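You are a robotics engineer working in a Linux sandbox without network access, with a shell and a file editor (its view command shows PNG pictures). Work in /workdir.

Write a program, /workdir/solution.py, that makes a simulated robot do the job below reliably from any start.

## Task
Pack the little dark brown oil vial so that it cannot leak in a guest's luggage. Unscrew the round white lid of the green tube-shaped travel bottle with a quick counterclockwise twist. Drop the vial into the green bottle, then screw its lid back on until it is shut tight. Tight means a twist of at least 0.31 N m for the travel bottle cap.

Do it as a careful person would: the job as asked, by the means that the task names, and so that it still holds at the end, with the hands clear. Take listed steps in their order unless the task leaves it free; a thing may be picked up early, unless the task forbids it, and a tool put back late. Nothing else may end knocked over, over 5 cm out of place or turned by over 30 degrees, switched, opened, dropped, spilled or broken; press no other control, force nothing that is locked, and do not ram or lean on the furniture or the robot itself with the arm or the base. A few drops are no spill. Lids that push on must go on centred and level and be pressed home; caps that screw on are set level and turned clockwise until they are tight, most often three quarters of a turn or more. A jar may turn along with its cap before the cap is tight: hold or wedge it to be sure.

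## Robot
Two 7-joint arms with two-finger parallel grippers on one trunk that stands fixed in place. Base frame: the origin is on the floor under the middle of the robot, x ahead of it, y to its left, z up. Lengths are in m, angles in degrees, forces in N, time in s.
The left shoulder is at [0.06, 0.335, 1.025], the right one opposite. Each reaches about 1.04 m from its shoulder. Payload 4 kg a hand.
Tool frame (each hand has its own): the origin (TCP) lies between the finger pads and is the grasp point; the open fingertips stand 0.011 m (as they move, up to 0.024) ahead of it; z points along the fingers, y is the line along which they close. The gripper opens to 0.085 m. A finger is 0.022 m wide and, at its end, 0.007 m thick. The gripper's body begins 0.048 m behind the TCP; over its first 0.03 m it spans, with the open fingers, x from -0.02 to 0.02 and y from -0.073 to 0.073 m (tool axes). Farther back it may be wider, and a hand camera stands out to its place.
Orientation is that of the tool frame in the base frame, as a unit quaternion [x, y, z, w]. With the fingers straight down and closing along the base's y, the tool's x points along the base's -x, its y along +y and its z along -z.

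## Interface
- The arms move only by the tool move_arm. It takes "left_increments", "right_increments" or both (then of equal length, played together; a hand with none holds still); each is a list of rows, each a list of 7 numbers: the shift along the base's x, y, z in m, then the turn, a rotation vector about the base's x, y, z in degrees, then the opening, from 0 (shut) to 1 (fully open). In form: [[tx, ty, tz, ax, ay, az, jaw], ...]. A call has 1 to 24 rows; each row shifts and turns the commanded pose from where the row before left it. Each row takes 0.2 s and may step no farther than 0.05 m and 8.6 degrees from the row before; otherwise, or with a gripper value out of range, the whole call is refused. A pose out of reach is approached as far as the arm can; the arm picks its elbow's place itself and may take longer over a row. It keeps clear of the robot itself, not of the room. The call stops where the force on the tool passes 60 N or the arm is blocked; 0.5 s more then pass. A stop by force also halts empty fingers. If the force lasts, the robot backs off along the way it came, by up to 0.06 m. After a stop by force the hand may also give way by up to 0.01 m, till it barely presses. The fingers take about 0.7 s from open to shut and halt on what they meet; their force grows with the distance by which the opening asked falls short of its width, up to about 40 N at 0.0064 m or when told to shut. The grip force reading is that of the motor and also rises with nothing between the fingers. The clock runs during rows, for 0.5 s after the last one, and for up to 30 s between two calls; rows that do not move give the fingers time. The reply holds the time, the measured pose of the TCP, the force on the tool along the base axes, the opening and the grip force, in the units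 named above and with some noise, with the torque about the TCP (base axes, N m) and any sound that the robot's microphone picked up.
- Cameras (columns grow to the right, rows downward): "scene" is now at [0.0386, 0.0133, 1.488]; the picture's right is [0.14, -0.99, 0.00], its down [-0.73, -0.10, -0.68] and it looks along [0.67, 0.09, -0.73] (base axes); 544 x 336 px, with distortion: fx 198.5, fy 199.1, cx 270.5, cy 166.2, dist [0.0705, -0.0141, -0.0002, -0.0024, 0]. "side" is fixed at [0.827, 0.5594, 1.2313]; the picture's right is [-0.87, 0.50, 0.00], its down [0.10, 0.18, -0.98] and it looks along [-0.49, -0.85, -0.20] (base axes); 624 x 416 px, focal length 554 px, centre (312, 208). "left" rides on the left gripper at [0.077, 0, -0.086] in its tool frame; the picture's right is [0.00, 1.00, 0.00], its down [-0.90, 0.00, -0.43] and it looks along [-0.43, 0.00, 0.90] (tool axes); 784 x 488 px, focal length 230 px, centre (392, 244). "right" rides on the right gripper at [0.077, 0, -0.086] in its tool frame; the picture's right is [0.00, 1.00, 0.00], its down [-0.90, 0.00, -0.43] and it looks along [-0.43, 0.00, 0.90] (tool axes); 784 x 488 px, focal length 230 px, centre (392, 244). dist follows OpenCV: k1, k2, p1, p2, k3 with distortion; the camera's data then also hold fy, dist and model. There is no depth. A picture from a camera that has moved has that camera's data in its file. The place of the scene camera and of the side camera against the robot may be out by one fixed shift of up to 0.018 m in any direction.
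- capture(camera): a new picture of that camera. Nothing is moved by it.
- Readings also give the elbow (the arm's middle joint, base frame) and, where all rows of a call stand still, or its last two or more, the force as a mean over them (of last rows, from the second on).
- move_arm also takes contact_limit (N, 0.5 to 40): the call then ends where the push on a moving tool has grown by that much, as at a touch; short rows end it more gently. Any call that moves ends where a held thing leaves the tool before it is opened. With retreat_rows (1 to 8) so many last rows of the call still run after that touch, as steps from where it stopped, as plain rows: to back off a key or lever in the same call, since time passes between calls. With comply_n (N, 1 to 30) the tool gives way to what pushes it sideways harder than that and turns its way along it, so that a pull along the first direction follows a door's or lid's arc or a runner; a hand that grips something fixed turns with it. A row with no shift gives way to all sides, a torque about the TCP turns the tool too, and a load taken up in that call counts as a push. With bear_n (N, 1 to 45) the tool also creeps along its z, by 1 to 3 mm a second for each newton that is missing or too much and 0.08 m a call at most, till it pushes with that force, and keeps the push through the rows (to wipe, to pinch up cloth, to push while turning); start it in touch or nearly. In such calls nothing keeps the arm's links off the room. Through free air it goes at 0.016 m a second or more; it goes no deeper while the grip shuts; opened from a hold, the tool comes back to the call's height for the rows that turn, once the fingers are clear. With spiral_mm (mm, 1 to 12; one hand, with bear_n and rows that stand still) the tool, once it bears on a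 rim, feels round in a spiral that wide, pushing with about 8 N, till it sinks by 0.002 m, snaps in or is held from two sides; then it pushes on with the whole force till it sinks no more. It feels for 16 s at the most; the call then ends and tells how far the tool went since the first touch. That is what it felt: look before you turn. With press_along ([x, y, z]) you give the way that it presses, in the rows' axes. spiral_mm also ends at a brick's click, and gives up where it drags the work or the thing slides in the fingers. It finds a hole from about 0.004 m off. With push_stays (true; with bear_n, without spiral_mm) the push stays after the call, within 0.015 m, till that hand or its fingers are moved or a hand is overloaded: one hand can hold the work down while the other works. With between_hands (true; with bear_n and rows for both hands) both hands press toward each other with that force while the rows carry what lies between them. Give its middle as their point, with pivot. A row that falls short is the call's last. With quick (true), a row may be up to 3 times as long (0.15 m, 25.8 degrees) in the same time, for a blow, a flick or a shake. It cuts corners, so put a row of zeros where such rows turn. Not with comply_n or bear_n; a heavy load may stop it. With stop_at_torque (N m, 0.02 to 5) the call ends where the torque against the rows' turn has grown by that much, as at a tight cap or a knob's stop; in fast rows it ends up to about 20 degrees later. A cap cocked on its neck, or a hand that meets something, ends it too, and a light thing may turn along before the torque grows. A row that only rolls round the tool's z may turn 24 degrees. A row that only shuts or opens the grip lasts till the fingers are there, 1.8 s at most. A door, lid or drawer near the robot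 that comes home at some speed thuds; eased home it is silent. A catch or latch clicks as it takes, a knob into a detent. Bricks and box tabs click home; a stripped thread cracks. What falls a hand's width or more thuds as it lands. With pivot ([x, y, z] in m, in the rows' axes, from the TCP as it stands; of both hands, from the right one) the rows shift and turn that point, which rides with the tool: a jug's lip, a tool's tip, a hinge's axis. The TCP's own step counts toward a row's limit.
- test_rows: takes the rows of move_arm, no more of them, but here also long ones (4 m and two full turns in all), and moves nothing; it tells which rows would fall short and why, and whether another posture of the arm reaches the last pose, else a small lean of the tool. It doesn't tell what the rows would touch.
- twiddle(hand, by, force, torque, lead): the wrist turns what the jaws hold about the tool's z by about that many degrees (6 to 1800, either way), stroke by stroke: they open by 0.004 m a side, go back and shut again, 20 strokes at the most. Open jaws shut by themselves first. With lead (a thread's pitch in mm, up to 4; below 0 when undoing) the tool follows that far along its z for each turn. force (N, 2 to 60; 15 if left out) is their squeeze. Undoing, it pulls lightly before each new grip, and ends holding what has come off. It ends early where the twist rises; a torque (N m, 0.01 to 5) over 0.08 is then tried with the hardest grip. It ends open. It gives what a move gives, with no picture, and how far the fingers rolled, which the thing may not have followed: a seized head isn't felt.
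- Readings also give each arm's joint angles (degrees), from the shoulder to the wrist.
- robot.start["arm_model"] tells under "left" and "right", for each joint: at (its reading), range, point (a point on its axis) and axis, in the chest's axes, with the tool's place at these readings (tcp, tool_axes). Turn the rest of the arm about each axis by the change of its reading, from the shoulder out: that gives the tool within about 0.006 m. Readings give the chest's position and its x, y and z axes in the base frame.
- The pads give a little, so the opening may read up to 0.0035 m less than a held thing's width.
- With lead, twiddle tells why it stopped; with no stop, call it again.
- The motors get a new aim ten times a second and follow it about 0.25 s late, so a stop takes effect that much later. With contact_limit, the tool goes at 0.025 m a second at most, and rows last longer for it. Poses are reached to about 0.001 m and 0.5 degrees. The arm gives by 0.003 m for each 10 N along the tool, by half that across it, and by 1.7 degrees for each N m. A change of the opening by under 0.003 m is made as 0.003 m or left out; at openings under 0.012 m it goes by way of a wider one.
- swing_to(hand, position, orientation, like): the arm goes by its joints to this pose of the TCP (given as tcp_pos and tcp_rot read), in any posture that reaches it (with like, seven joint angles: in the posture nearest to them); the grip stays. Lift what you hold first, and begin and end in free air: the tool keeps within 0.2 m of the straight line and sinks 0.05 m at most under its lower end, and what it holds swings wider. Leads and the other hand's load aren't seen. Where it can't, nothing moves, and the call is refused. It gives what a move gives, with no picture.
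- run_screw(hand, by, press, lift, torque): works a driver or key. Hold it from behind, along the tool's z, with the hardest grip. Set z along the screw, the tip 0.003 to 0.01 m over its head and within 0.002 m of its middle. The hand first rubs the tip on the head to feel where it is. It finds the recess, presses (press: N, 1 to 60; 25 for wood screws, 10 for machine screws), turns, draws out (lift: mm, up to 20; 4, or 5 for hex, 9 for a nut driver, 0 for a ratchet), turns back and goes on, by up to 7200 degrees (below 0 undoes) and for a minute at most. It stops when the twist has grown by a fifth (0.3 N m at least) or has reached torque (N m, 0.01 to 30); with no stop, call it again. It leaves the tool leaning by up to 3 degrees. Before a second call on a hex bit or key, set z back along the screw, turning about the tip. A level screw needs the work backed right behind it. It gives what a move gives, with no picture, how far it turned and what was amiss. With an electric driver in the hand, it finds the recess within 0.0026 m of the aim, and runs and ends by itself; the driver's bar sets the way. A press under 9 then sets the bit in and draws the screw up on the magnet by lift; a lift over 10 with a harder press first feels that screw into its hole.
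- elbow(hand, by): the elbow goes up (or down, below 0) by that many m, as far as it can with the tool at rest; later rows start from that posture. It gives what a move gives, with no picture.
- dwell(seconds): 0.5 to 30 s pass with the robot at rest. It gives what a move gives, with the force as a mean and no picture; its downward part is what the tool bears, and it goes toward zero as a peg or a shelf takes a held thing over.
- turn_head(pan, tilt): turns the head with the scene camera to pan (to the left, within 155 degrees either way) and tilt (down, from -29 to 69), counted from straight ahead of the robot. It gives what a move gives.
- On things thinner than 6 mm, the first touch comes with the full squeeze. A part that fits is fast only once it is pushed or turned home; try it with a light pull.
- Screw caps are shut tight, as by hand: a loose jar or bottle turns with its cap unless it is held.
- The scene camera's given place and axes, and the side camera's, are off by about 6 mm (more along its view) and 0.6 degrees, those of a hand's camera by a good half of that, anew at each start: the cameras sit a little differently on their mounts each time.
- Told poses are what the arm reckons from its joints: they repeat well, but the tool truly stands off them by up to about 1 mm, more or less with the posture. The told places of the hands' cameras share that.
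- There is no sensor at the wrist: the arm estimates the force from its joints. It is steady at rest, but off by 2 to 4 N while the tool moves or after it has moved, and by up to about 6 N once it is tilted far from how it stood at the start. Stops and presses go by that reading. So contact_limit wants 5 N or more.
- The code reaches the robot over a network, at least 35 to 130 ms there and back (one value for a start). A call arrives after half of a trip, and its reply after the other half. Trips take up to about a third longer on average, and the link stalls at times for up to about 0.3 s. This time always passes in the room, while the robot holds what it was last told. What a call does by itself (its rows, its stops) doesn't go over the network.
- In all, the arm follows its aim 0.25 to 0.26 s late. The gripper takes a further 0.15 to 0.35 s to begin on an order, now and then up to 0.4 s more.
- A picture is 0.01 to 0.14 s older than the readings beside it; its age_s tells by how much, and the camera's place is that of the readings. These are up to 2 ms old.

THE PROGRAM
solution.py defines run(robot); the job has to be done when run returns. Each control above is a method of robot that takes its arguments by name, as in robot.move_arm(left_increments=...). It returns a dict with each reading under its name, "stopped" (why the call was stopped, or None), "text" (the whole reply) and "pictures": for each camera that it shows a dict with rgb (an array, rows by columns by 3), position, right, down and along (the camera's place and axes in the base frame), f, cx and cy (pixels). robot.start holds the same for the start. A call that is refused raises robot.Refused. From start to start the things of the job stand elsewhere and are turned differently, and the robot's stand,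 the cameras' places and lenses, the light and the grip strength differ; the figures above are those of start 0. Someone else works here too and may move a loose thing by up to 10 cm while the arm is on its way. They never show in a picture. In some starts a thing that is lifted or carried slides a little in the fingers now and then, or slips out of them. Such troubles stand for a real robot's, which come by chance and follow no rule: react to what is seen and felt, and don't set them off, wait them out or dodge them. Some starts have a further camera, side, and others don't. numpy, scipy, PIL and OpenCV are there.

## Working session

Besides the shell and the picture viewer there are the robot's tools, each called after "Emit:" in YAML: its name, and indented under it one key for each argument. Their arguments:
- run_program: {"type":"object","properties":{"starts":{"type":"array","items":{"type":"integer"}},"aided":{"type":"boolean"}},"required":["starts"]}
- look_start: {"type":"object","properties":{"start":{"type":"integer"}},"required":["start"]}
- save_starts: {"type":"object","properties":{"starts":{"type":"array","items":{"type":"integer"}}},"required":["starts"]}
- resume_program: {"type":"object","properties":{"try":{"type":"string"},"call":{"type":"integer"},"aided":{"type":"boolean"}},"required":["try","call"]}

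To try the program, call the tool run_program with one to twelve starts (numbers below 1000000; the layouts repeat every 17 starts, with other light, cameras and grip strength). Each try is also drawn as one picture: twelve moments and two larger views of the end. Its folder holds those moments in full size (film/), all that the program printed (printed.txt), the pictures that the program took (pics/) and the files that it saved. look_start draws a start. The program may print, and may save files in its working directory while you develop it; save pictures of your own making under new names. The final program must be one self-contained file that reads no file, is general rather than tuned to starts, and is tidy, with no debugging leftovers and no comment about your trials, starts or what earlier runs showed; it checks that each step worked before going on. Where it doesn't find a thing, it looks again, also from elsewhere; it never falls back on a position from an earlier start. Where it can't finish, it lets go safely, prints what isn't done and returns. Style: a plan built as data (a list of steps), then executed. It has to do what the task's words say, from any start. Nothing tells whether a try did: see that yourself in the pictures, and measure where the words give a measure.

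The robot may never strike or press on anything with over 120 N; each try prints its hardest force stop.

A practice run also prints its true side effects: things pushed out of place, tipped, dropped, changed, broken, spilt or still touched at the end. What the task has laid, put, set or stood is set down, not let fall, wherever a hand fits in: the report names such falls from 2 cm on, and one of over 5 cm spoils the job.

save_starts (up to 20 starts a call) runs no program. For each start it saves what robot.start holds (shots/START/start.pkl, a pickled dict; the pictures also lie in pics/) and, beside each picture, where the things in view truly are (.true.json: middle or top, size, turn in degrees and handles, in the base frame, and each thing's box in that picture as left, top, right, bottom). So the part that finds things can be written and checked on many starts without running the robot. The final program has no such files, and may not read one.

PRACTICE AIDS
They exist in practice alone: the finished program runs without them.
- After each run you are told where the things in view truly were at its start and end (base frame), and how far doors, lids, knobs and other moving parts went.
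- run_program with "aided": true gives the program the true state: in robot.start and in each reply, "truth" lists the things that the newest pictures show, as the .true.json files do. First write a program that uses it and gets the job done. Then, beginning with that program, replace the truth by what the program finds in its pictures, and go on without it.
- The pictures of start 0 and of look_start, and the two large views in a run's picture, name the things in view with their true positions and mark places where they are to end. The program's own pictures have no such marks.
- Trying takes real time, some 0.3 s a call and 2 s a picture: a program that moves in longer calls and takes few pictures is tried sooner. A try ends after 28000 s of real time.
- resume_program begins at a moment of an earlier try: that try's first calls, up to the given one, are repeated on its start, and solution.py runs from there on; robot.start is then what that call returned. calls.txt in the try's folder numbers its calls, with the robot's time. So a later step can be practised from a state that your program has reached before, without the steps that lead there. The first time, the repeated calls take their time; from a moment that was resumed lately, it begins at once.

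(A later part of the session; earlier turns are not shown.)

```bash
cd /workdir && ls && cat build.sh && wc -l src/*.py && cat src/d_job.py
```

```text
build.sh
crops.py
dc.py
dd.py
ds.py
dv.py
dz.py
e1.py
e2.py
ed.py
final_v2.py
final_v3.py
kin.py
lg.sh
log.txt
mm.py
mont.py
pics
runs
shots
sl.py
sm.py
solution.py
src
src_bak1
src_bak2
src_bak3
src_bak4
start0
summ.py
sv.py
t1.py
t10.py
t11.py
t12.py
t13.py
t14.py
t15.py
t16.py
t2.py
t20.py
t21.py
t22.py
t23.py
t24.py
t25.py
t26.py
t27.py
t3.py
t30.py
t31.py
t32.py
t33.py
t4.py
t5.py
t6.py
t7.py
t8.py
t9.py
tail.py
tk.py
tk2.py
top.py
truecal.pkl
unused.py
v
vt.py
#!/bin/bash
# build.sh [extra dev files]: no argument builds the final program
cd /workdir; cat src/a_head.py src/b_vision.py src/c_hand.py src/d_job.py "$@" > solution.py; python -m pyflakes solution.py 2>/dev/null; python -c "import solution"; wc -l solution.py
  181 src/a_head.py
  294 src/b_vision.py
  159 src/c_hand.py
  605 src/d_job.py
    6 src/f1.py
    7 src/f2.py
   12 src/f3.py
   25 src/f4.py
   23 src/f5.py
   27 src/f6.py
    9 src/f7.py
    8 src/f8.py
   10 src/f_base.py
   63 src/z_dev.py
 1429 total
# ---------------------------------------------------------------- the job

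USUAL_COUNTER_HEIGHT = 0.86
TRAVEL_HEIGHT = 0.15  # over the counter: there the fingers clear all that stands within reach
SIDING = np.array([0.6, -0.3, 0.0])  # before the right shoulder, out of the left hand's way
MIDWAY = np.array([0.6, 0.0, 0.0])  # within easy reach of both hands

LEFT_PARKED = Pose(np.array([0.42, 0.36, 1.06]), -50, 25)
LEFT_POSTURE = [-45, 15, 10, 126, 115, -80, -38]
RIGHT_POSTURE = [0, 10, 0, 80, 0, 75, 160]
LOOKOUTS = [Pose(np.array(place), azimuth, tilt) for place, azimuth, tilt in (
    ((0.5, -0.33, 1.15), 160, 105), ((0.5, -0.08, 1.13), 180, 105), ((0.5, 0.08, 1.13), 185, 90),
    ((0.55, -0.15, 1.15), 0, 60), ((0.55, -0.45, 1.1), 20, 60))]

BOTTLE_TILT = 12
BOTTLE_HOLD = np.array([0.0074, 0.0, 0.0035])
BOTTLE_OPENING = 0.062
BOTTLE_LIFT = 0.014
LID_OPENING = 0.053
ROLLS_AT_TILT = {90: (0, ROLL_RANGE), 65: (0, 100), 45: (0, 60), 115: (70, ROLL_RANGE)}  # within the wrist's limits
TIP_FROM, TIP_TO = 115, 25  # tilts of the right hand for a quarter turn of what it holds

THREAD = 270
PITCH = 0.004
OVER_RIM = 0.015
TIGHTENING_TORQUE = 0.6
PROOF_TORQUE = 0.45  # the 0.31 N m asked for, and a margin for the arm's estimate


def grip_width(thing):
    """The vial is taken by its cap where it stands, all else across its full width."""
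    return 0.018 if thing.kind is VIAL and not thing.lying else 2 * thing.kind.radius


def open_for(thing):
    return 2 * thing.kind.radius + 0.018


def grasp_from_above(thing, azimuth, tilt):
    """Grasp with the fingertips' lowest corner at a set height, whatever their tilt."""
    corner = -0.009 if thing.lying else {VIAL: 0.017, LID: -0.004, BOTTLE: 0.02}[thing.kind]
    dip, bite = np.radians(tilt), 0.004
    over_middle = corner + bite * np.sin(dip) + 0.011 * abs(np.cos(dip))
    pose = Pose(thing.centre, azimuth, tilt)
    return replace(pose, hold=np.array([0, 0, finger_reach(grip_width(thing)) - bite]) - over_middle * pose.axes[2])


class Job:
    def __init__(self, robot):
        readings = dict(robot.start)
        self.left, self.right = Hand(robot, "left", readings), Hand(robot, "right", readings)
        self.calibrated = False
        self.counter = None
        self.bottle = None
        self.home = None  # where the bottle was first taken from
        self.loose = {}  # lid and vial, while they are on the counter by themselves
        self.opened = self.lid_on = self.vial_in = self.seated = self.tight = self.finished = False
        self.top_measured = False
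        self.screwed = THREAD  # by how much the lid is turned on

    @property
    def threaded(self):
        """Whether the lid is on the thread, rather than off the bottle or loose on its neck."""
        return self.lid_on and (self.seated or self.screwed > 0)

    # ------------------------------------------------------------ looking

    def park(self):
        if self.left.azimuth is None:
            self.left.swing(LEFT_PARKED, LEFT_POSTURE)
        if self.right.azimuth is None:
            self.right.swing(LOOKOUTS[0], RIGHT_POSTURE)
        self.park_right()
        self.park_left()

    def calibrate(self):
        first_views = {hand: hand.look() for hand in (self.left, self.right)}
        self.park()
        for hand, view in first_views.items():
            hand.mount_error = mount_error([view, hand.look()])
        self.calibrated = True

    def survey(self):
        self.park()
        views, missing = [self.left.look()], None
        for lookout in LOOKOUTS:
            self.right.move(lookout)
            views.append(self.right.look())
            if len(views) >= 3:
                missing = self.locate(views)
                if not missing:
                    break
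        self.park_right()
        if missing in (LID, VIAL) and self.opened:  # it may have fallen against the bottle, which then hides it
            self.loose[missing] = Thing(missing, at_height(self.bottle.centre, self.counter.top), UP)
            self.make_room()
        if missing:
            raise Trouble(f"the {missing.name} is nowhere to be seen")

    def locate(self, views):
        """Take in where bottle, lid and vial are; gives the first that is not found."""
        counter = self.counter or Counter(views, USUAL_COUNTER_HEIGHT)
        bottle, lid = counter.find_bottle(views)
        if not bottle.seen:
            return BOTTLE
        with_bottle = {LID: lid.seen or bottle.lying and self.lid_on, VIAL: self.vial_in}
        loose = counter.find_loose([kind for kind in with_bottle if not with_bottle[kind]], views, bottle)
        if self.opened:
            for thing in (vial_inside(bottle, views), loose_lid_of(bottle, views)):
                if thing.kind in loose and thing.seen and thing.score > loose[thing.kind].score:
                    del loose[thing.kind]
        for thing in loose.values():
            if not thing.seen:
                return thing.kind
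        known = self.bottle
        self.bottle, self.loose, self.lid_on, self.vial_in = bottle, loose, LID not in loose, VIAL not in loose
        if loose:
            self.seated = self.tight = False
        if not bottle.lying and lid.seen and self.threaded:
            self.note_bottle(lid.centre, counter)
        elif not bottle.lying and known and apart(bottle.centre, known.centre) < 0.01:
            self.note_bottle(known.centre, counter)  # measured at the lid, which shows far better than the open bottle
        if not self.counter:
            counter.map_clutter([self.bottle, *self.loose.values()])
            self.counter = counter
        return None

    def note_bottle(self, place, counter=None):
        self.bottle = replace(self.bottle, centre=at_height(place, (counter or self.counter).top + BOTTLE.height / 2))

    def sight_bottle(self):
        """Make sure that the bottle stands before the left hand, and go by its lid if that is on."""
        views = [self.left.look()]
        body = search(BOTTLE, views, self.counter.places(BOTTLE.height / 2, near=self.bottle.centre))
        mark = lid_of(body, views) if self.threaded else body
        expect(body.seen and mark.seen and apart(mark.centre, self.bottle.centre) < 0.015,
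               "the bottle is no longer where it was")
        if self.threaded:
            self.note_bottle(mark.centre)

    def look_for_vial_inside(self):
        self.vial_in = vial_inside(self.bottle, [self.left.look()]).seen
        expect(self.vial_in, "the vial is not seen inside the bottle")

    def sight(self, thing):
        """Look closely at a thing on the counter under the right hand."""
        places = self.counter.places(thing.half_height, near=thing.centre)
        found = search(thing.kind, [self.right.look()], places, [thing.axis])
        expect(found.seen and apart(found.centre, thing.centre) < 0.015,
               f"the {thing.kind.name} is no longer where it was")
        return found

    def sight_lid(self, find=lid_of):
        """Look at the lid on the bottle with both cameras; its height comes from both, its place from above."""
        views = [self.right.look(), self.left.look()]
        lid = find(self.bottle, views)
        lid = fit(LID, views[:1], lid.centre, lid.axis, 0.4 * LEVEL)
        expect(lid.seen and apart(lid.centre, self.bottle.centre) < 0.015, "the lid is not on the bottle")
        return lid

    # ------------------------------------------------------------ planning

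    def obstacles(self, without):
        things = [thing for thing in (self.bottle, *self.loose.values()) if thing.kind is not without]
        points = [self.counter.clutter, *(thing.surface() for thing in things)]
        if self.left.load and without is not BOTTLE:
            centres, radii = hand_spheres(self.left.pose, self.left.opening)
            points += [centres + radii[:, None] * unit(np.array(way)) for way in product((-1, 0, 1), repeat=3)]
        return cKDTree(np.vstack(points))

    def bottle_grasp(self, azimuth):
        return Pose(self.bottle.centre, azimuth, BOTTLE_TILT, BOTTLE_HOLD)

    def plan_hold(self):
        """The left hand's pose with the bottle where the right hand can work on it, or back home."""
        start, obstacles = self.bottle.centre, self.obstacles(without=BOTTLE)
        sites = np.vstack([start, self.counter.work_places(BOTTLE.height / 2)])
        merit = (1.5 * np.minimum(self.counter.inland(sites), 0.1) - 0.3 * apart(sites, start)
                 - 0.02 * (apart(sites, start) > 0)
                 - 6 * self.right.strain(Pose(sites + UP * (TRAVEL_HEIGHT - BOTTLE.height / 2), 0, 90)))
        if self.tight:
            sites, merit = self.home[None], np.zeros(1)
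        options = []
        for azimuth in range(-85, -24, 5):
            grasp = self.bottle_grasp(azimuth)
            way_in = grasp.at(between(grasp.backed(0.11).point, start, 7))
            carry = grasp.at(between(start, sites, 7)[1:]).raised(BOTTLE_LIFT)
            carrying, there = (hand_spheres(pose, BOTTLE_OPENING, self.bottle) for pose in (carry, grasp.at(sites)))
            score = (merit - 0.0004 * abs(azimuth + 50)
                     + 12 * min(room(obstacles, hand_spheres(way_in, BOTTLE_OPENING)).min(), 0.015)
                     + 8 * np.minimum(room(obstacles, carrying).min(axis=0), 0.015)
                     + sum(2 * np.minimum(gap_from_above(there, thing.centre), 0.075) for thing in self.loose.values())
                     - 6 * (self.left.strain(way_in).max() + self.left.strain(grasp.at(sites))
                            + self.left.strain(LEFT_PARKED.toward(grasp.backed(0.11).raised(0.1), 0.6))))
            options.append((score.max(), grasp.at(sites[np.argmax(score)])))
        return max(options, key=lambda option: option[0])[1]

    def plan_grasp(self, thing):
        """The right hand's best grasp of a thing on the counter; the camera should see it against the top."""
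        obstacles, facing = self.obstacles(without=thing.kind), self.right.facing(thing.centre)
        if thing.lying:
            rolls = [nearest_angle(bearing(thing.axis) + half_turn - facing, 0) for half_turn in (0, 180)]
        else:
            rolls = range(-ROLL_RANGE, ROLL_RANGE + 1, 15)
        choices = [(roll, tilt) for roll in rolls for tilt in ((90, 65, 115) if thing.lying else (90, 65, 45))
                   if ROLLS_AT_TILT[tilt][0] <= abs(roll) <= ROLLS_AT_TILT[tilt][1]]

        def leeway(grasp):
            way_in = grasp.at(between(grasp.backed(0.05).raised(0.03).point, grasp.point, 5))
            return room(obstacles, hand_spheres(way_in, open_for(thing))).min()

        def merit(grasp):
            backdrop = self.counter.inland(thing.centre - thing.kind.height * heading(grasp.azimuth))
            return (10 * min(leeway(grasp), 0.015) - 6 * self.right.strain(self.aloft(grasp)) + min(backdrop, 0.01)
                    - 0.002 * abs(grasp.tilt - 90) - 0.0001 * abs(grasp.azimuth - facing - ROLL_RANGE))

        grasp = max((grasp_from_above(thing, facing + roll, tilt) for roll, tilt in choices), key=merit)
        expect(self.right.strain(grasp) < 0.1, f"the {thing.kind.name} is out of reach")
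        expect(not self.left.load or leeway(grasp) > 0, f"there is no room to take the {thing.kind.name}")
        return grasp

    def plan_place(self, thing, near, stances):
        """A free place near a point where the right hand has room in these poses (their points aside)."""
        places = self.counter.work_places(thing.half_height)
        obstacles = self.obstacles(without=thing.kind)
        others = cKDTree(obstacles.data[:, :2]).query(places[:, :2])[0]
        score = (2 * np.minimum(others, 0.075) + 1.5 * np.minimum(self.counter.inland(places), 0.1)
                 - 0.6 * apart(places, near)
                 + np.min([10 * np.minimum(room(obstacles, hand_spheres(pose.at(places), open_for(thing), thing)), 0.02)
                           - 6 * self.right.strain(self.aloft(pose.at(places))) for pose in stances], axis=0))
        return places[np.argmax(score)]

    def fallen(self):
        return [thing for thing in (self.bottle, *self.loose.values()) if thing.axis[2] < 0.5]

    def crowded(self):
        """Whether something lies too close to the standing bottle for the right hand to take it."""
        return not self.bottle.lying and any(
            apart(thing.surface(), self.bottle.centre).min() < (0.07 if thing.lying else 0.036)
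            for thing in self.loose.values())

    def in_the_way(self):
        """Loose things that the carried bottle would hit, or that the left hand would then shut in."""
        site = self.plan_hold()
        way = site.at(between(site.at(self.bottle.centre).backed(0.11).point, self.bottle.centre, 7))
        carry = site.at(between(self.bottle.centre, site.point, 12)).raised(BOTTLE_LIFT)
        there = hand_spheres(site, BOTTLE_OPENING, self.bottle)
        return [thing for thing in self.loose.values()
                if gap_from_above(there, thing.centre) < 0.05
                or room(cKDTree(thing.surface()), hand_spheres(way, BOTTLE_OPENING)).min() < 0.006
                or room(cKDTree(thing.surface()), hand_spheres(carry, BOTTLE_OPENING, self.bottle)).min() < 0.006]

    # ------------------------------------------------------------ the left hand

    def take_bottle(self, azimuth):
        standoff = self.bottle_grasp(azimuth).backed(0.11)
        self.left.move(standoff.raised(0.1), opening=BOTTLE_OPENING)
        self.left.move(standoff)
        self.sight_bottle()
        self.close_on_bottle(azimuth)
        if self.home is None:
            self.home = self.bottle.centre

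    def close_on_bottle(self, azimuth):
        self.left.move(self.bottle_grasp(azimuth).backed(0.05), step=0.015)
        self.sight_bottle()
        self.left.move(self.bottle_grasp(azimuth), step=0.015)
        self.left.grip(self.bottle, 2 * BOTTLE.radius)

    def carry_bottle(self, site):
        """Set the bottle down at the site, with the open fingers round it."""
< truncated lines 358-386 >
...   here = self.right.pose
                azimuth = self.right.facing(here.point) + pose.azimuth - self.right.facing(pose.point)
                self.right.move(replace(here, azimuth=azimuth, tilt=90))
            self.right.move(self.aloft(pose), opening=opening)
        self.right.move(pose, opening=opening)

    def fetch(self, thing, grasp):
        """Look, close in, look again, and take hold of a thing on the counter."""
        self.travel(grasp.backed(0.05).raised(0.03), open_for(thing))
        for back in (0.025, 0.0):
            found = self.sight(thing)
            turn = nearest_angle(bearing(found.axis) - bearing(thing.axis), 0) if thing.lying else 0
            thing, grasp = found, replace(grasp, point=found.centre, azimuth=grasp.azimuth + turn)
            touched = self.right.feel(grasp.backed(back), step=0.005, force=2 * TOUCH)
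            expect(not touched, f"the fingers met something on the way to the {thing.kind.name}")
        self.right.grip(thing, grip_width(thing))
        self.loose.pop(thing.kind, None)

    def carry(self, goal):
        """Bring the right hand's load over a goal, no higher than it takes to clear what is on the way."""
        start, obstacles = self.right.pose, self.obstacles(without=self.right.load.kind)
        lowest = max(self.counter.top + self.right.load.half_height + 0.02, goal.point[2])
        for height in np.arange(lowest, lowest + 0.12, 0.02):
            way = between(at_height(start.point, height), at_height(goal.point, height), 12)[2:]
            if min(room(obstacles, hand_spheres(pose.at(way), self.right.opening, self.right.load)).min()
                   for pose in (start, goal)) > 0.005:
                break
        height = max(height, start.point[2])
        self.right.move(start.to_height(height), step=0.012)
        self.right.move(goal.to_height(height), step=0.015)

    def put_down(self, pose, axis):
        """Set the right hand's load down under it, where it then has this axis, and leave it."""
        thing = self.right.load = replace(self.right.load, axis=axis)
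        pose = pose.to_height(self.counter.top + thing.half_height)
        self.right.set_down(pose)
        thing = replace(thing, centre=at_height(self.right.pose.point, pose.point[2]))
        self.right.release(open_for(thing))
        self.right.move(self.right.pose.raised(0.002).backed(0.04), step=0.01)
        if thing.kind is BOTTLE:
            self.bottle = thing
        else:
            self.loose[thing.kind] = thing
        return thing

    def put_aside(self, near):
        thing, start = self.right.load, self.right.pose
        goal = self.moved_to(self.plan_place(thing, near, [self.moved_to(near)]))
        self.carry(goal)
        turn = Rotation.from_rotvec(UP * (goal.azimuth - start.azimuth), degrees=True)
        return self.put_down(goal, turn.apply(thing.axis))

    def stand_up(self, thing):
        """Lay a fallen thing where there is room, then tip it by quarter turns till its top is up."""
        near = MIDWAY if thing.kind is BOTTLE else SIDING
        azimuth = self.right.facing(near) + 75
        stances = [replace(grasp_from_above(thing, azimuth, TIP_FROM), tilt=tilt) for tilt in (TIP_FROM, 70, TIP_TO)]
        place = self.plan_place(thing, near, stances)
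        askew = nearest_angle(azimuth - bearing(thing.axis), 0) if thing.lying else 0
        if apart(place, thing.centre) > 0.02 or abs(askew) > 15:
            self.fetch(thing, self.plan_grasp(thing))
            goal = replace(self.right.pose, point=place,
                           azimuth=nearest_angle(self.right.azimuth + askew, self.right.facing(place)))
            self.carry(goal)
            thing = self.put_down(goal, heading(azimuth) if thing.lying else thing.axis)
        while thing.axis[2] < 0.5:
            along = nearest_angle(bearing(thing.axis), azimuth) if thing.lying else azimuth
            self.fetch(thing, grasp_from_above(thing, along, TIP_FROM))
            swept = np.hypot(thing.kind.radius, thing.kind.height / 2)
            lifted = self.right.pose.to_height(self.counter.top + swept + 0.008)
            self.right.move(lifted, step=0.006)
            self.right.move(replace(lifted, tilt=TIP_TO))
            thing = self.put_down(self.right.pose, UP if thing.lying else heading(self.right.azimuth))

    def take_lid_on_bottle(self, roll):
        """Grip the lid on the bottle from straight above, with the hand rolled by so much."""
        lid = Thing(LID, self.bottle.centre + UP * LID_OVER_MIDDLE, UP)
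        grasp = grasp_from_above(lid, self.right.facing(lid.centre) + roll, 90)
        self.travel(grasp.raised(0.032), LID_OPENING + 0.01)
        if self.threaded:
            lid = self.sight_lid()
            self.note_bottle(lid.centre)
        else:  # the fingers have to get down to a cocked lid's lower side
            lid = replace(lid, centre=at_height(self.sight_lid(loose_lid_of).centre, lid.centre[2]))
        if not self.top_measured:
            self.adopt_height(lid)
        self.right.move(grasp.at(lid.centre).raised(0.015), step=0.008, opening=LID_OPENING)
        self.right.move(grasp.at(lid.centre), step=0.005)
        self.right.grip(lid, 2 * LID.radius)

    def adopt_height(self, shut_lid):
        """Take the counter's height from the closely seen lid, and correct all that stands on it."""
        rise = shut_lid.centre[2] - LID_OVER_MIDDLE - self.bottle.centre[2]
        self.counter.top += rise
        self.bottle = replace(self.bottle, centre=self.bottle.centre + rise * UP)
        self.loose = {kind: replace(thing, centre=thing.centre + rise * UP) for kind, thing in self.loose.items()}
        self.top_measured = True

    def moved_to(self, place):
        """The right hand's pose at another place, rolled as it is against its arm."""
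        start = self.right.pose
        roll = np.clip(start.azimuth - self.right.facing(start.point), -ROLL_RANGE, ROLL_RANGE)
        return replace(start, point=place, azimuth=self.right.facing(place) + roll)

    def bring_over_mouth(self):
        """Carry the right hand's load low to the bottle's side, then up and over its mouth."""
        start, load = self.right.pose, self.right.load
        over = self.moved_to(self.bottle.centre + UP * (BOTTLE.height / 2 + OVER_RIM + load.half_height))
        if abs(start.tilt - 90) > 5:
            over = replace(over, azimuth=self.right.facing(over.point))
        if apart(start.point, over.point) > 0.12:
            beside = over.point + 0.09 * unit(at_height(start.point - over.point, 0))
            self.carry(start.at(at_height(beside, start.point[2])))
        self.right.move(self.right.pose.to_height(over.point[2]), step=0.015)
        self.right.move(over, step=0.015)
        return over

    def enter_mouth(self, over, depth, enough, **feeling):
        """Lower the load past the rim, by depth at the most; where it meets the rim, feel round for the mouth.

        The left fingers centre the bottle between them, so further tries are made along them.
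        """
        rim = over.point[2] - OVER_RIM
        for shift in (0.0, -0.007, 0.007):
            self.right.move(over.at(over.point + shift * heading(self.left.azimuth)), step=0.008)
            self.right.feel(self.right.pose.to_height(rim - depth), step=0.004)
            met = self.right.height
            if met < rim - enough:
                return
            self.right.rest(3, press_along=[0, 0, -1], **feeling)
            if self.right.height < met - 0.004 or self.right.height < rim - enough:
                return
            self.right.move(self.right.pose.to_height(over.point[2]), step=0.008)
        raise Trouble(f"the {self.right.load.kind.name} does not find the bottle's mouth")

    def park_right(self):
        if self.right.load and not (self.lid_on and self.right.load.kind is LID):
            if apart(self.right.pose.point, self.bottle.centre) < 0.03:
                self.right.move(self.right.pose.raised(0.03), step=0.008)
            self.put_aside(self.right.pose.point)
        if self.right.tcp[2] < LOOKOUTS[0].point[2] - 0.1:
            self.right.release(self.right.opening + 0.013)
            self.right.head_for(self.aloft(self.right.pose.raised(0.03)), step=0.01)
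            self.right.move(replace(LOOKOUTS[0], azimuth=self.right.azimuth, tilt=90))
        self.right.move(LOOKOUTS[0], opening=WIDE_OPEN)

    # ------------------------------------------------------------ steps

    def make_room(self):
        site = self.plan_hold()
        self.take_bottle(site.azimuth)
        self.carry_bottle(site)
        self.park_left()

    def stand_up_fallen(self):
        for thing in self.fallen():
            self.stand_up(thing)
        self.survey()
        expect(not self.fallen(), "something is still lying over")

    def clear_the_way(self):
        for thing in self.in_the_way():
            self.fetch(thing, self.plan_grasp(thing))
            self.put_aside(SIDING)
        self.park_right()

    def hold_bottle(self):
        site = self.plan_hold()
        stays = apart(site.point, self.bottle.centre) < 0.005
        self.take_bottle(site.azimuth)
        if not stays:
            self.carry_bottle(site)
            self.close_on_bottle(site.azimuth)
        if self.vial_in:
            self.look_for_vial_inside()

    def unscrew(self):
        for attempt in range(3):
            self.take_lid_on_bottle(-ROLL_RANGE)
            if self.threaded or attempt > 0:
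                self.right.roll(2 * ROLL_RANGE, 15, rise=PITCH * 2 * ROLL_RANGE / 360, quick=True)
                self.opened, self.screwed = True, 0.0
            if not self.right.feel(self.right.pose.raised(0.022), force=10):
                self.lid_on = False
                return
            self.right.release(LID_OPENING)
        raise Trouble("the lid does not come off")

    def lay_lid_aside(self):
        self.put_aside(self.bottle.centre + 0.1 * heading(self.left.azimuth - 20))

    def drop_vial(self):
        vial = self.loose[VIAL]
        self.fetch(vial, self.plan_grasp(vial))
        self.enter_mouth(self.bring_over_mouth(), depth=0.046, enough=0.026, bear_n=4, spiral_mm=6)
        self.right.release(open_for(vial))
        self.right.move(self.right.pose.raised(0.04))
        self.look_for_vial_inside()

    def seat_lid(self):
        lid = self.loose[LID]
        self.fetch(lid, self.plan_grasp(lid))
        self.enter_mouth(self.bring_over_mouth(), depth=0.0115, enough=0.0045, bear_n=8, spiral_mm=4)
        self.right.release(LID_OPENING)
        self.right.move(self.right.pose.raised(0.028), step=0.008)
        self.lid_on, self.screwed = True, 0.0
        self.seated = self.lid_rise() < 0.0065
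        expect(self.seated, "the lid does not sit on the thread")

    def lid_rise(self):
        """How much higher the lid is than when shut."""
        return self.sight_lid().centre[2] - self.bottle.centre[2] - LID_OVER_MIDDLE

    def turn_home(self):
        """Turn the gripped lid clockwise till it resists; gives the twist that it then bears at rest."""
        for angle in (200, 90):
            if self.right.roll(-angle, 24, bear_n=6, stop_at_torque=TIGHTENING_TORQUE):
                for nudge in (4, 2, 2, 2, 2, 2, 2):
                    self.right.roll(-nudge, 2)
                    if self.right.twist >= TIGHTENING_TORQUE:
                        break
                break
        self.right.rest(3)
        twist = self.right.twist
        self.right.release(LID_OPENING)
        self.right.rest(3)
        return twist - self.right.twist

    def tighten(self):
        for _ in range(4):
            self.take_lid_on_bottle(ROLL_RANGE)
            start = self.right.azimuth
            twist = self.turn_home()
            self.screwed += start - self.right.azimuth
            self.right.move(self.right.pose.raised(0.03), step=0.008)
            if twist >= PROOF_TORQUE:
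                self.seated = self.tight = self.screwed > 0.8 * THREAD or self.lid_rise() < 0.0015
                expect(self.tight, "the lid has jammed before it is down")
                return
        self.seated = False
        raise Trouble("the lid does not get tight")

    def put_bottle_back(self):
        self.park_right()
        if apart(self.bottle.centre, self.home) > 0.02:
            if self.left.load:
                site = self.left.pose.at(at_height(self.home, self.bottle.centre[2]))
            else:
                site = self.plan_hold()
                self.take_bottle(site.azimuth)
            self.carry_bottle(site)
        self.park_left()

    def check(self):
        self.survey()
        expect(self.tight and not self.fallen(), "the bottle does not stand shut with the vial inside")
        self.finished = True


@dataclass(frozen=True)
class Step:
    name: str
    act: Callable
    needed: Callable


PLAN = [
    Step("calibrate the hand cameras", Job.calibrate, lambda job: not job.calibrated),
    Step("find bottle, lid and vial", Job.survey, lambda job: True),
    Step("move the bottle off what lies against it", Job.make_room, Job.crowded),
    Step("stand up what has fallen", Job.stand_up_fallen, Job.fallen),
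    Step("clear the way for the bottle", Job.clear_the_way, lambda job: job.loose and job.in_the_way()),
    Step("hold the bottle", Job.hold_bottle, lambda job: not job.tight),
    Step("unscrew the lid", Job.unscrew, lambda job: job.lid_on and not job.seated),
    Step("lay the lid aside", Job.lay_lid_aside, lambda job: job.right.load),
    Step("drop the vial in", Job.drop_vial, lambda job: not job.vial_in),
    Step("set the lid on", Job.seat_lid, lambda job: not job.seated),
    Step("screw the lid tight", Job.tighten, lambda job: not job.tight),
    Step("put the bottle back", Job.put_bottle_back, lambda job: True),
    Step("check the result", Job.check, lambda job: True),
]
ATTEMPTS = 20
PATIENCE = 5  # with the same trouble so many times in a row, there is no use in going on


def run(robot):
    """Go through the plan; after a trouble, look afresh and do what is still needed."""
    job, troubles = Job(robot), []
    for _ in range(ATTEMPTS):
        try:
            for step in PLAN:
                if step.needed(job):
                    step.act(job)
            print("Done: the vial is in the bottle and the lid is tight.")
            return
        except (Trouble, robot.Refused) as trouble:
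            troubles.append(f"Could not {step.name}: {trouble}.")
            print(troubles[-1])
            if troubles[-PATIENCE:] == troubles[-1:] * PATIENCE:
                break
    try:
        job.park()
    except (Trouble, robot.Refused) as trouble:
        print(f"Could not withdraw the hands: {trouble}.")
    goals = {"vial in the bottle": job.vial_in, "lid screwed back tight": job.tight, "final check": job.finished}
    print("Not done:", ", ".join(goal for goal, met in goals.items() if not met) + ".")
```

```bash
cd /workdir && sed -n 260,305p src/d_job.py; cat src/c_hand.py
```

```text
        self.close_on_bottle(azimuth)
        if self.home is None:
            self.home = self.bottle.centre

    def close_on_bottle(self, azimuth):
        self.left.move(self.bottle_grasp(azimuth).backed(0.05), step=0.015)
        self.sight_bottle()
        self.left.move(self.bottle_grasp(azimuth), step=0.015)
        self.left.grip(self.bottle, 2 * BOTTLE.radius)

    def carry_bottle(self, site):
        """Set the bottle down at the site, with the open fingers round it."""
        self.left.move(self.left.pose.raised(BOTTLE_LIFT), step=0.004)
        self.left.move(site.raised(BOTTLE_LIFT), step=0.012)
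        self.bottle = replace(self.bottle, centre=site.point)
        self.left.set_down(site)
        self.left.release(BOTTLE_OPENING)

    def park_left(self):
        if self.left.load:
            standing = self.left.pose.to_height(self.bottle.centre[2])
            if self.left.height > standing.point[2] + 0.004:
                self.left.feel(standing)
        if self.left.tcp[2] < LEFT_PARKED.point[2] - 0.08:
            self.left.release(BOTTLE_OPENING)
            self.left.move(self.left.pose.backed(0.08), step=0.015)
            self.left.move(self.left.pose.raised(0.1))
        self.left.move(LEFT_PARKED, opening=WIDE_OPEN)

    # ------------------------------------------------------------ the right hand

    def aloft(self, pose):
        """The pose, raised to the travelling height if it is lower."""
        return pose.raised(np.maximum(self.counter.top + TRAVEL_HEIGHT - pose.tcp[..., 2:], 0))

    def travel(self, pose, opening):
        """Bring the empty right hand to a pose, over the top of everything."""
        if apart(self.right.tcp, pose.tcp) > 0.01 or abs(self.right.azimuth - pose.azimuth) > 10:
            self.right.move(self.aloft(self.right.pose))
            if pose.tilt > 90:  # the wrist cannot roll through all angles while it leans that far
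                here = self.right.pose
                azimuth = self.right.facing(here.point) + pose.azimuth - self.right.facing(pose.point)
                self.right.move(replace(here, azimuth=azimuth, tilt=90))
            self.right.move(self.aloft(pose), opening=opening)
        self.right.move(pose, opening=opening)

# ---------------------------------------------------------------- hands

SHOULDERS = {"left": np.array([0.06, 0.335, 1.025]), "right": np.array([0.06, -0.335, 1.025])}
WIDE_OPEN = 0.085
WRIST_BEHIND_TCP = 0.31
ROLL_RANGE = 150  # how far a hand that points down rolls either way from facing away from its shoulder
TOUCH = 7


def hand_spheres(pose, opening, load=None):
    """Centres and radii of spheres that cover a hand and what it carries."""
    half, tip = opening / 2, finger_reach(opening)
    finger = [(x, half + 0.0035, tip - back, 0.0055) for x in (-0.006, 0.006) for back in (0.005, 0.02)]
    finger += [(0, half + 0.01, tip - 0.04, 0.014), (0, 0.6 * half + 0.029, -0.06, 0.02), (0.075, 0.012, -0.1, 0.025)]
    spheres = np.array([(x, side * y, z, radius) for x, y, z, radius in finger for side in (-1, 1)]
                       + [(0, 0, -0.07, 0.022)] + [(0, 0, z, 0.046) for z in (-0.115, -0.17, -0.24, -0.31)])
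    offsets, radii = (spheres[:, :3] - pose.hold) @ pose.axes.T, spheres[:, 3]
    if load:
        shell = load.surface(spacing=0.025) - load.centre
        offsets, radii = np.vstack([offsets, shell]), np.r_[radii, np.zeros(len(shell))]
    return pose.point[..., None, :] + offsets, radii


def room(obstacles, spheres):
    """The least gap between the spheres and a tree of points, counted up to 0.03."""
    centres, radii = spheres
    return np.minimum((obstacles.query(centres, distance_upper_bound=0.08)[0] - radii).min(axis=-1), 0.03)


def gap_from_above(spheres, point):
    centres, radii = spheres
    return (apart(centres, point) - radii).min(axis=-1)


class Hand:
    def __init__(self, robot, name, readings):
        self.robot, self.name, self.readings = robot, name, readings
        self.shoulder = SHOULDERS[name]
        self.mount_error = np.zeros(3)
        self.azimuth = None  # counts whole turns too; known after the first swing
        self.jaw = 1.0
        self.hold = np.zeros(3)
        self.load = None
        self.width = 0.0

    @property
    def tcp(self):
        return np.array(self.readings[self.name + "_tcp_pos"])

    @property
    def axes(self):
        return Rotation.from_quat(self.readings[self.name + "_tcp_rot"]).as_matrix()

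    @property
    def opening(self):
        return self.readings[self.name + "_opening"]

    @property
    def twist(self):
        return self.readings[self.name + "_ft_torque"][2]

    @property
    def pose(self):
        tilt = np.degrees(np.arctan2(-self.axes[2, 2], self.axes[2, 0]))
        return Pose(self.tcp + self.axes @ self.hold, self.azimuth, tilt, self.hold)

    @property
    def height(self):
        return self.pose.point[2]

    def is_at(self, pose):
        now = self.pose
        return (np.array_equal(pose.hold, self.hold) and norm(pose.point - now.point) < 0.0015
                and np.hypot(pose.azimuth - now.azimuth, pose.tilt - now.tilt) < 1)

    def facing(self, point):
        return bearing(point - self.shoulder)

    def strain(self, pose):
        """How far the wrist is outside the span from the shoulder in which the arm works well."""
        span = norm(pose.backed(WRIST_BEHIND_TCP).tcp - self.shoulder)
        return np.maximum(span - 0.685, 0) + 3 * np.maximum(span - 0.72, 0) + 2 * np.maximum(0.29 - span, 0)

    def look(self):
        picture = self.robot.capture(camera=self.name)["pictures"][self.name]
        return View(picture, self.tcp, self.axes, self.opening, self.mount_error)

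    def swing(self, pose, like):
        self.readings.update(self.robot.swing_to(hand=self.name, position=pose.tcp.tolist(), like=like,
                                                 orientation=Rotation.from_matrix(pose.axes).as_quat().tolist()))
        expect(norm(self.tcp - pose.tcp) < 0.02, f"the {self.name} arm did not get to its starting pose")
        self.azimuth = pose.azimuth

    def play(self, steps, **options):
        """Run rows of shift and turn; tells why they were stopped, if they were."""
        for first in range(0, len(steps), 24):
            rows = [[*map(float, step), self.jaw] for step in steps[first:first + 24]]
            reply = self.robot.move_arm(**{self.name + "_increments": rows}, **options)
            self.readings.update(reply)
            halfway = self.azimuth + sum(row[5] for row in rows) / 2
            self.azimuth = nearest_angle(bearing(self.axes[:, 1]) + 90, halfway)
            if self.load and self.opening < self.width - 0.006:
                kind, self.load = self.load.kind, None
                raise Trouble(f"the {kind.name} slipped out of the {self.name} hand")
            if reply["stopped"]:
                return reply["stopped"]
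        return None

    def head_for(self, goal, step, **options):
        self.hold = goal.hold
        start = self.pose
        turn = np.hypot(goal.azimuth - start.azimuth, goal.tilt - start.tilt)
        count = int(max(norm(goal.point - start.point) / step, (turn + 1) / 8)) + 1
        way = [start.toward(goal, share) for share in np.linspace(0, 1, count + 1)]
        turns = [Rotation.from_matrix(b.axes @ a.axes.T).as_rotvec(degrees=True) for a, b in zip(way, way[1:])]
        unroll = Rotation.from_matrix(start.axes @ self.axes.T).as_rotvec(degrees=True)
        turns[0] = turns[0] + unroll * min(1.0, 0.5 / (norm(unroll) + 1e-9))
        return self.play(np.hstack([np.diff([pose.tcp for pose in way], axis=0), turns]), **options)

    def move(self, goal, step=0.025, opening=None):
        jaw = self.jaw if opening is None else min(opening / WIDE_OPEN, 1.0)
        if jaw == self.jaw and self.is_at(goal):
            return
        self.jaw = jaw
        stopped = self.head_for(goal, step)
        if not stopped and norm(self.pose.point - goal.point) > 0.004:
            stopped = self.head_for(goal, min(step, 0.01))
        expect(not stopped and norm(self.pose.point - goal.point) < 0.01, f"the {self.name} hand did not get through")

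    def feel(self, goal, step=0.003, force=TOUCH):
        """Move gently; tells whether something was met on the way."""
        return bool(self.head_for(goal, step, contact_limit=force))

    def roll(self, by, rows, rise=0.0, **options):
        return self.play([(0, 0, rise / rows, 0, 0, by / rows)] * rows, **options)

    def rest(self, rows, **options):
        return self.play([(0,) * 6] * rows, **options)

    def grip(self, thing, width):
        self.jaw = 0.0
        self.rest(1)
        expect(abs(self.opening - width) < 0.007, f"the {self.name} hand did not get hold of the {thing.kind.name}")
        self.load, self.width = thing, self.opening

    def release(self, opening):
        self.load, self.jaw = None, min(opening / WIDE_OPEN, 1.0)
        self.rest(1)

    def set_down(self, pose):
        """Lower the load till it stands, even if it has slid in the fingers."""
        if self.height > pose.point[2] + 0.02:
            self.move(pose.raised(0.014), step=0.015)
        if self.feel(pose.raised(-0.006)) and self.height > pose.point[2] + 0.006:
            self.feel(pose.raised(-0.006))
        slide = max(0.015, self.load.half_height / 2)
        expect(self.height < pose.point[2] + slide, f"the {self.load.kind.name} does not come down on the counter")
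```

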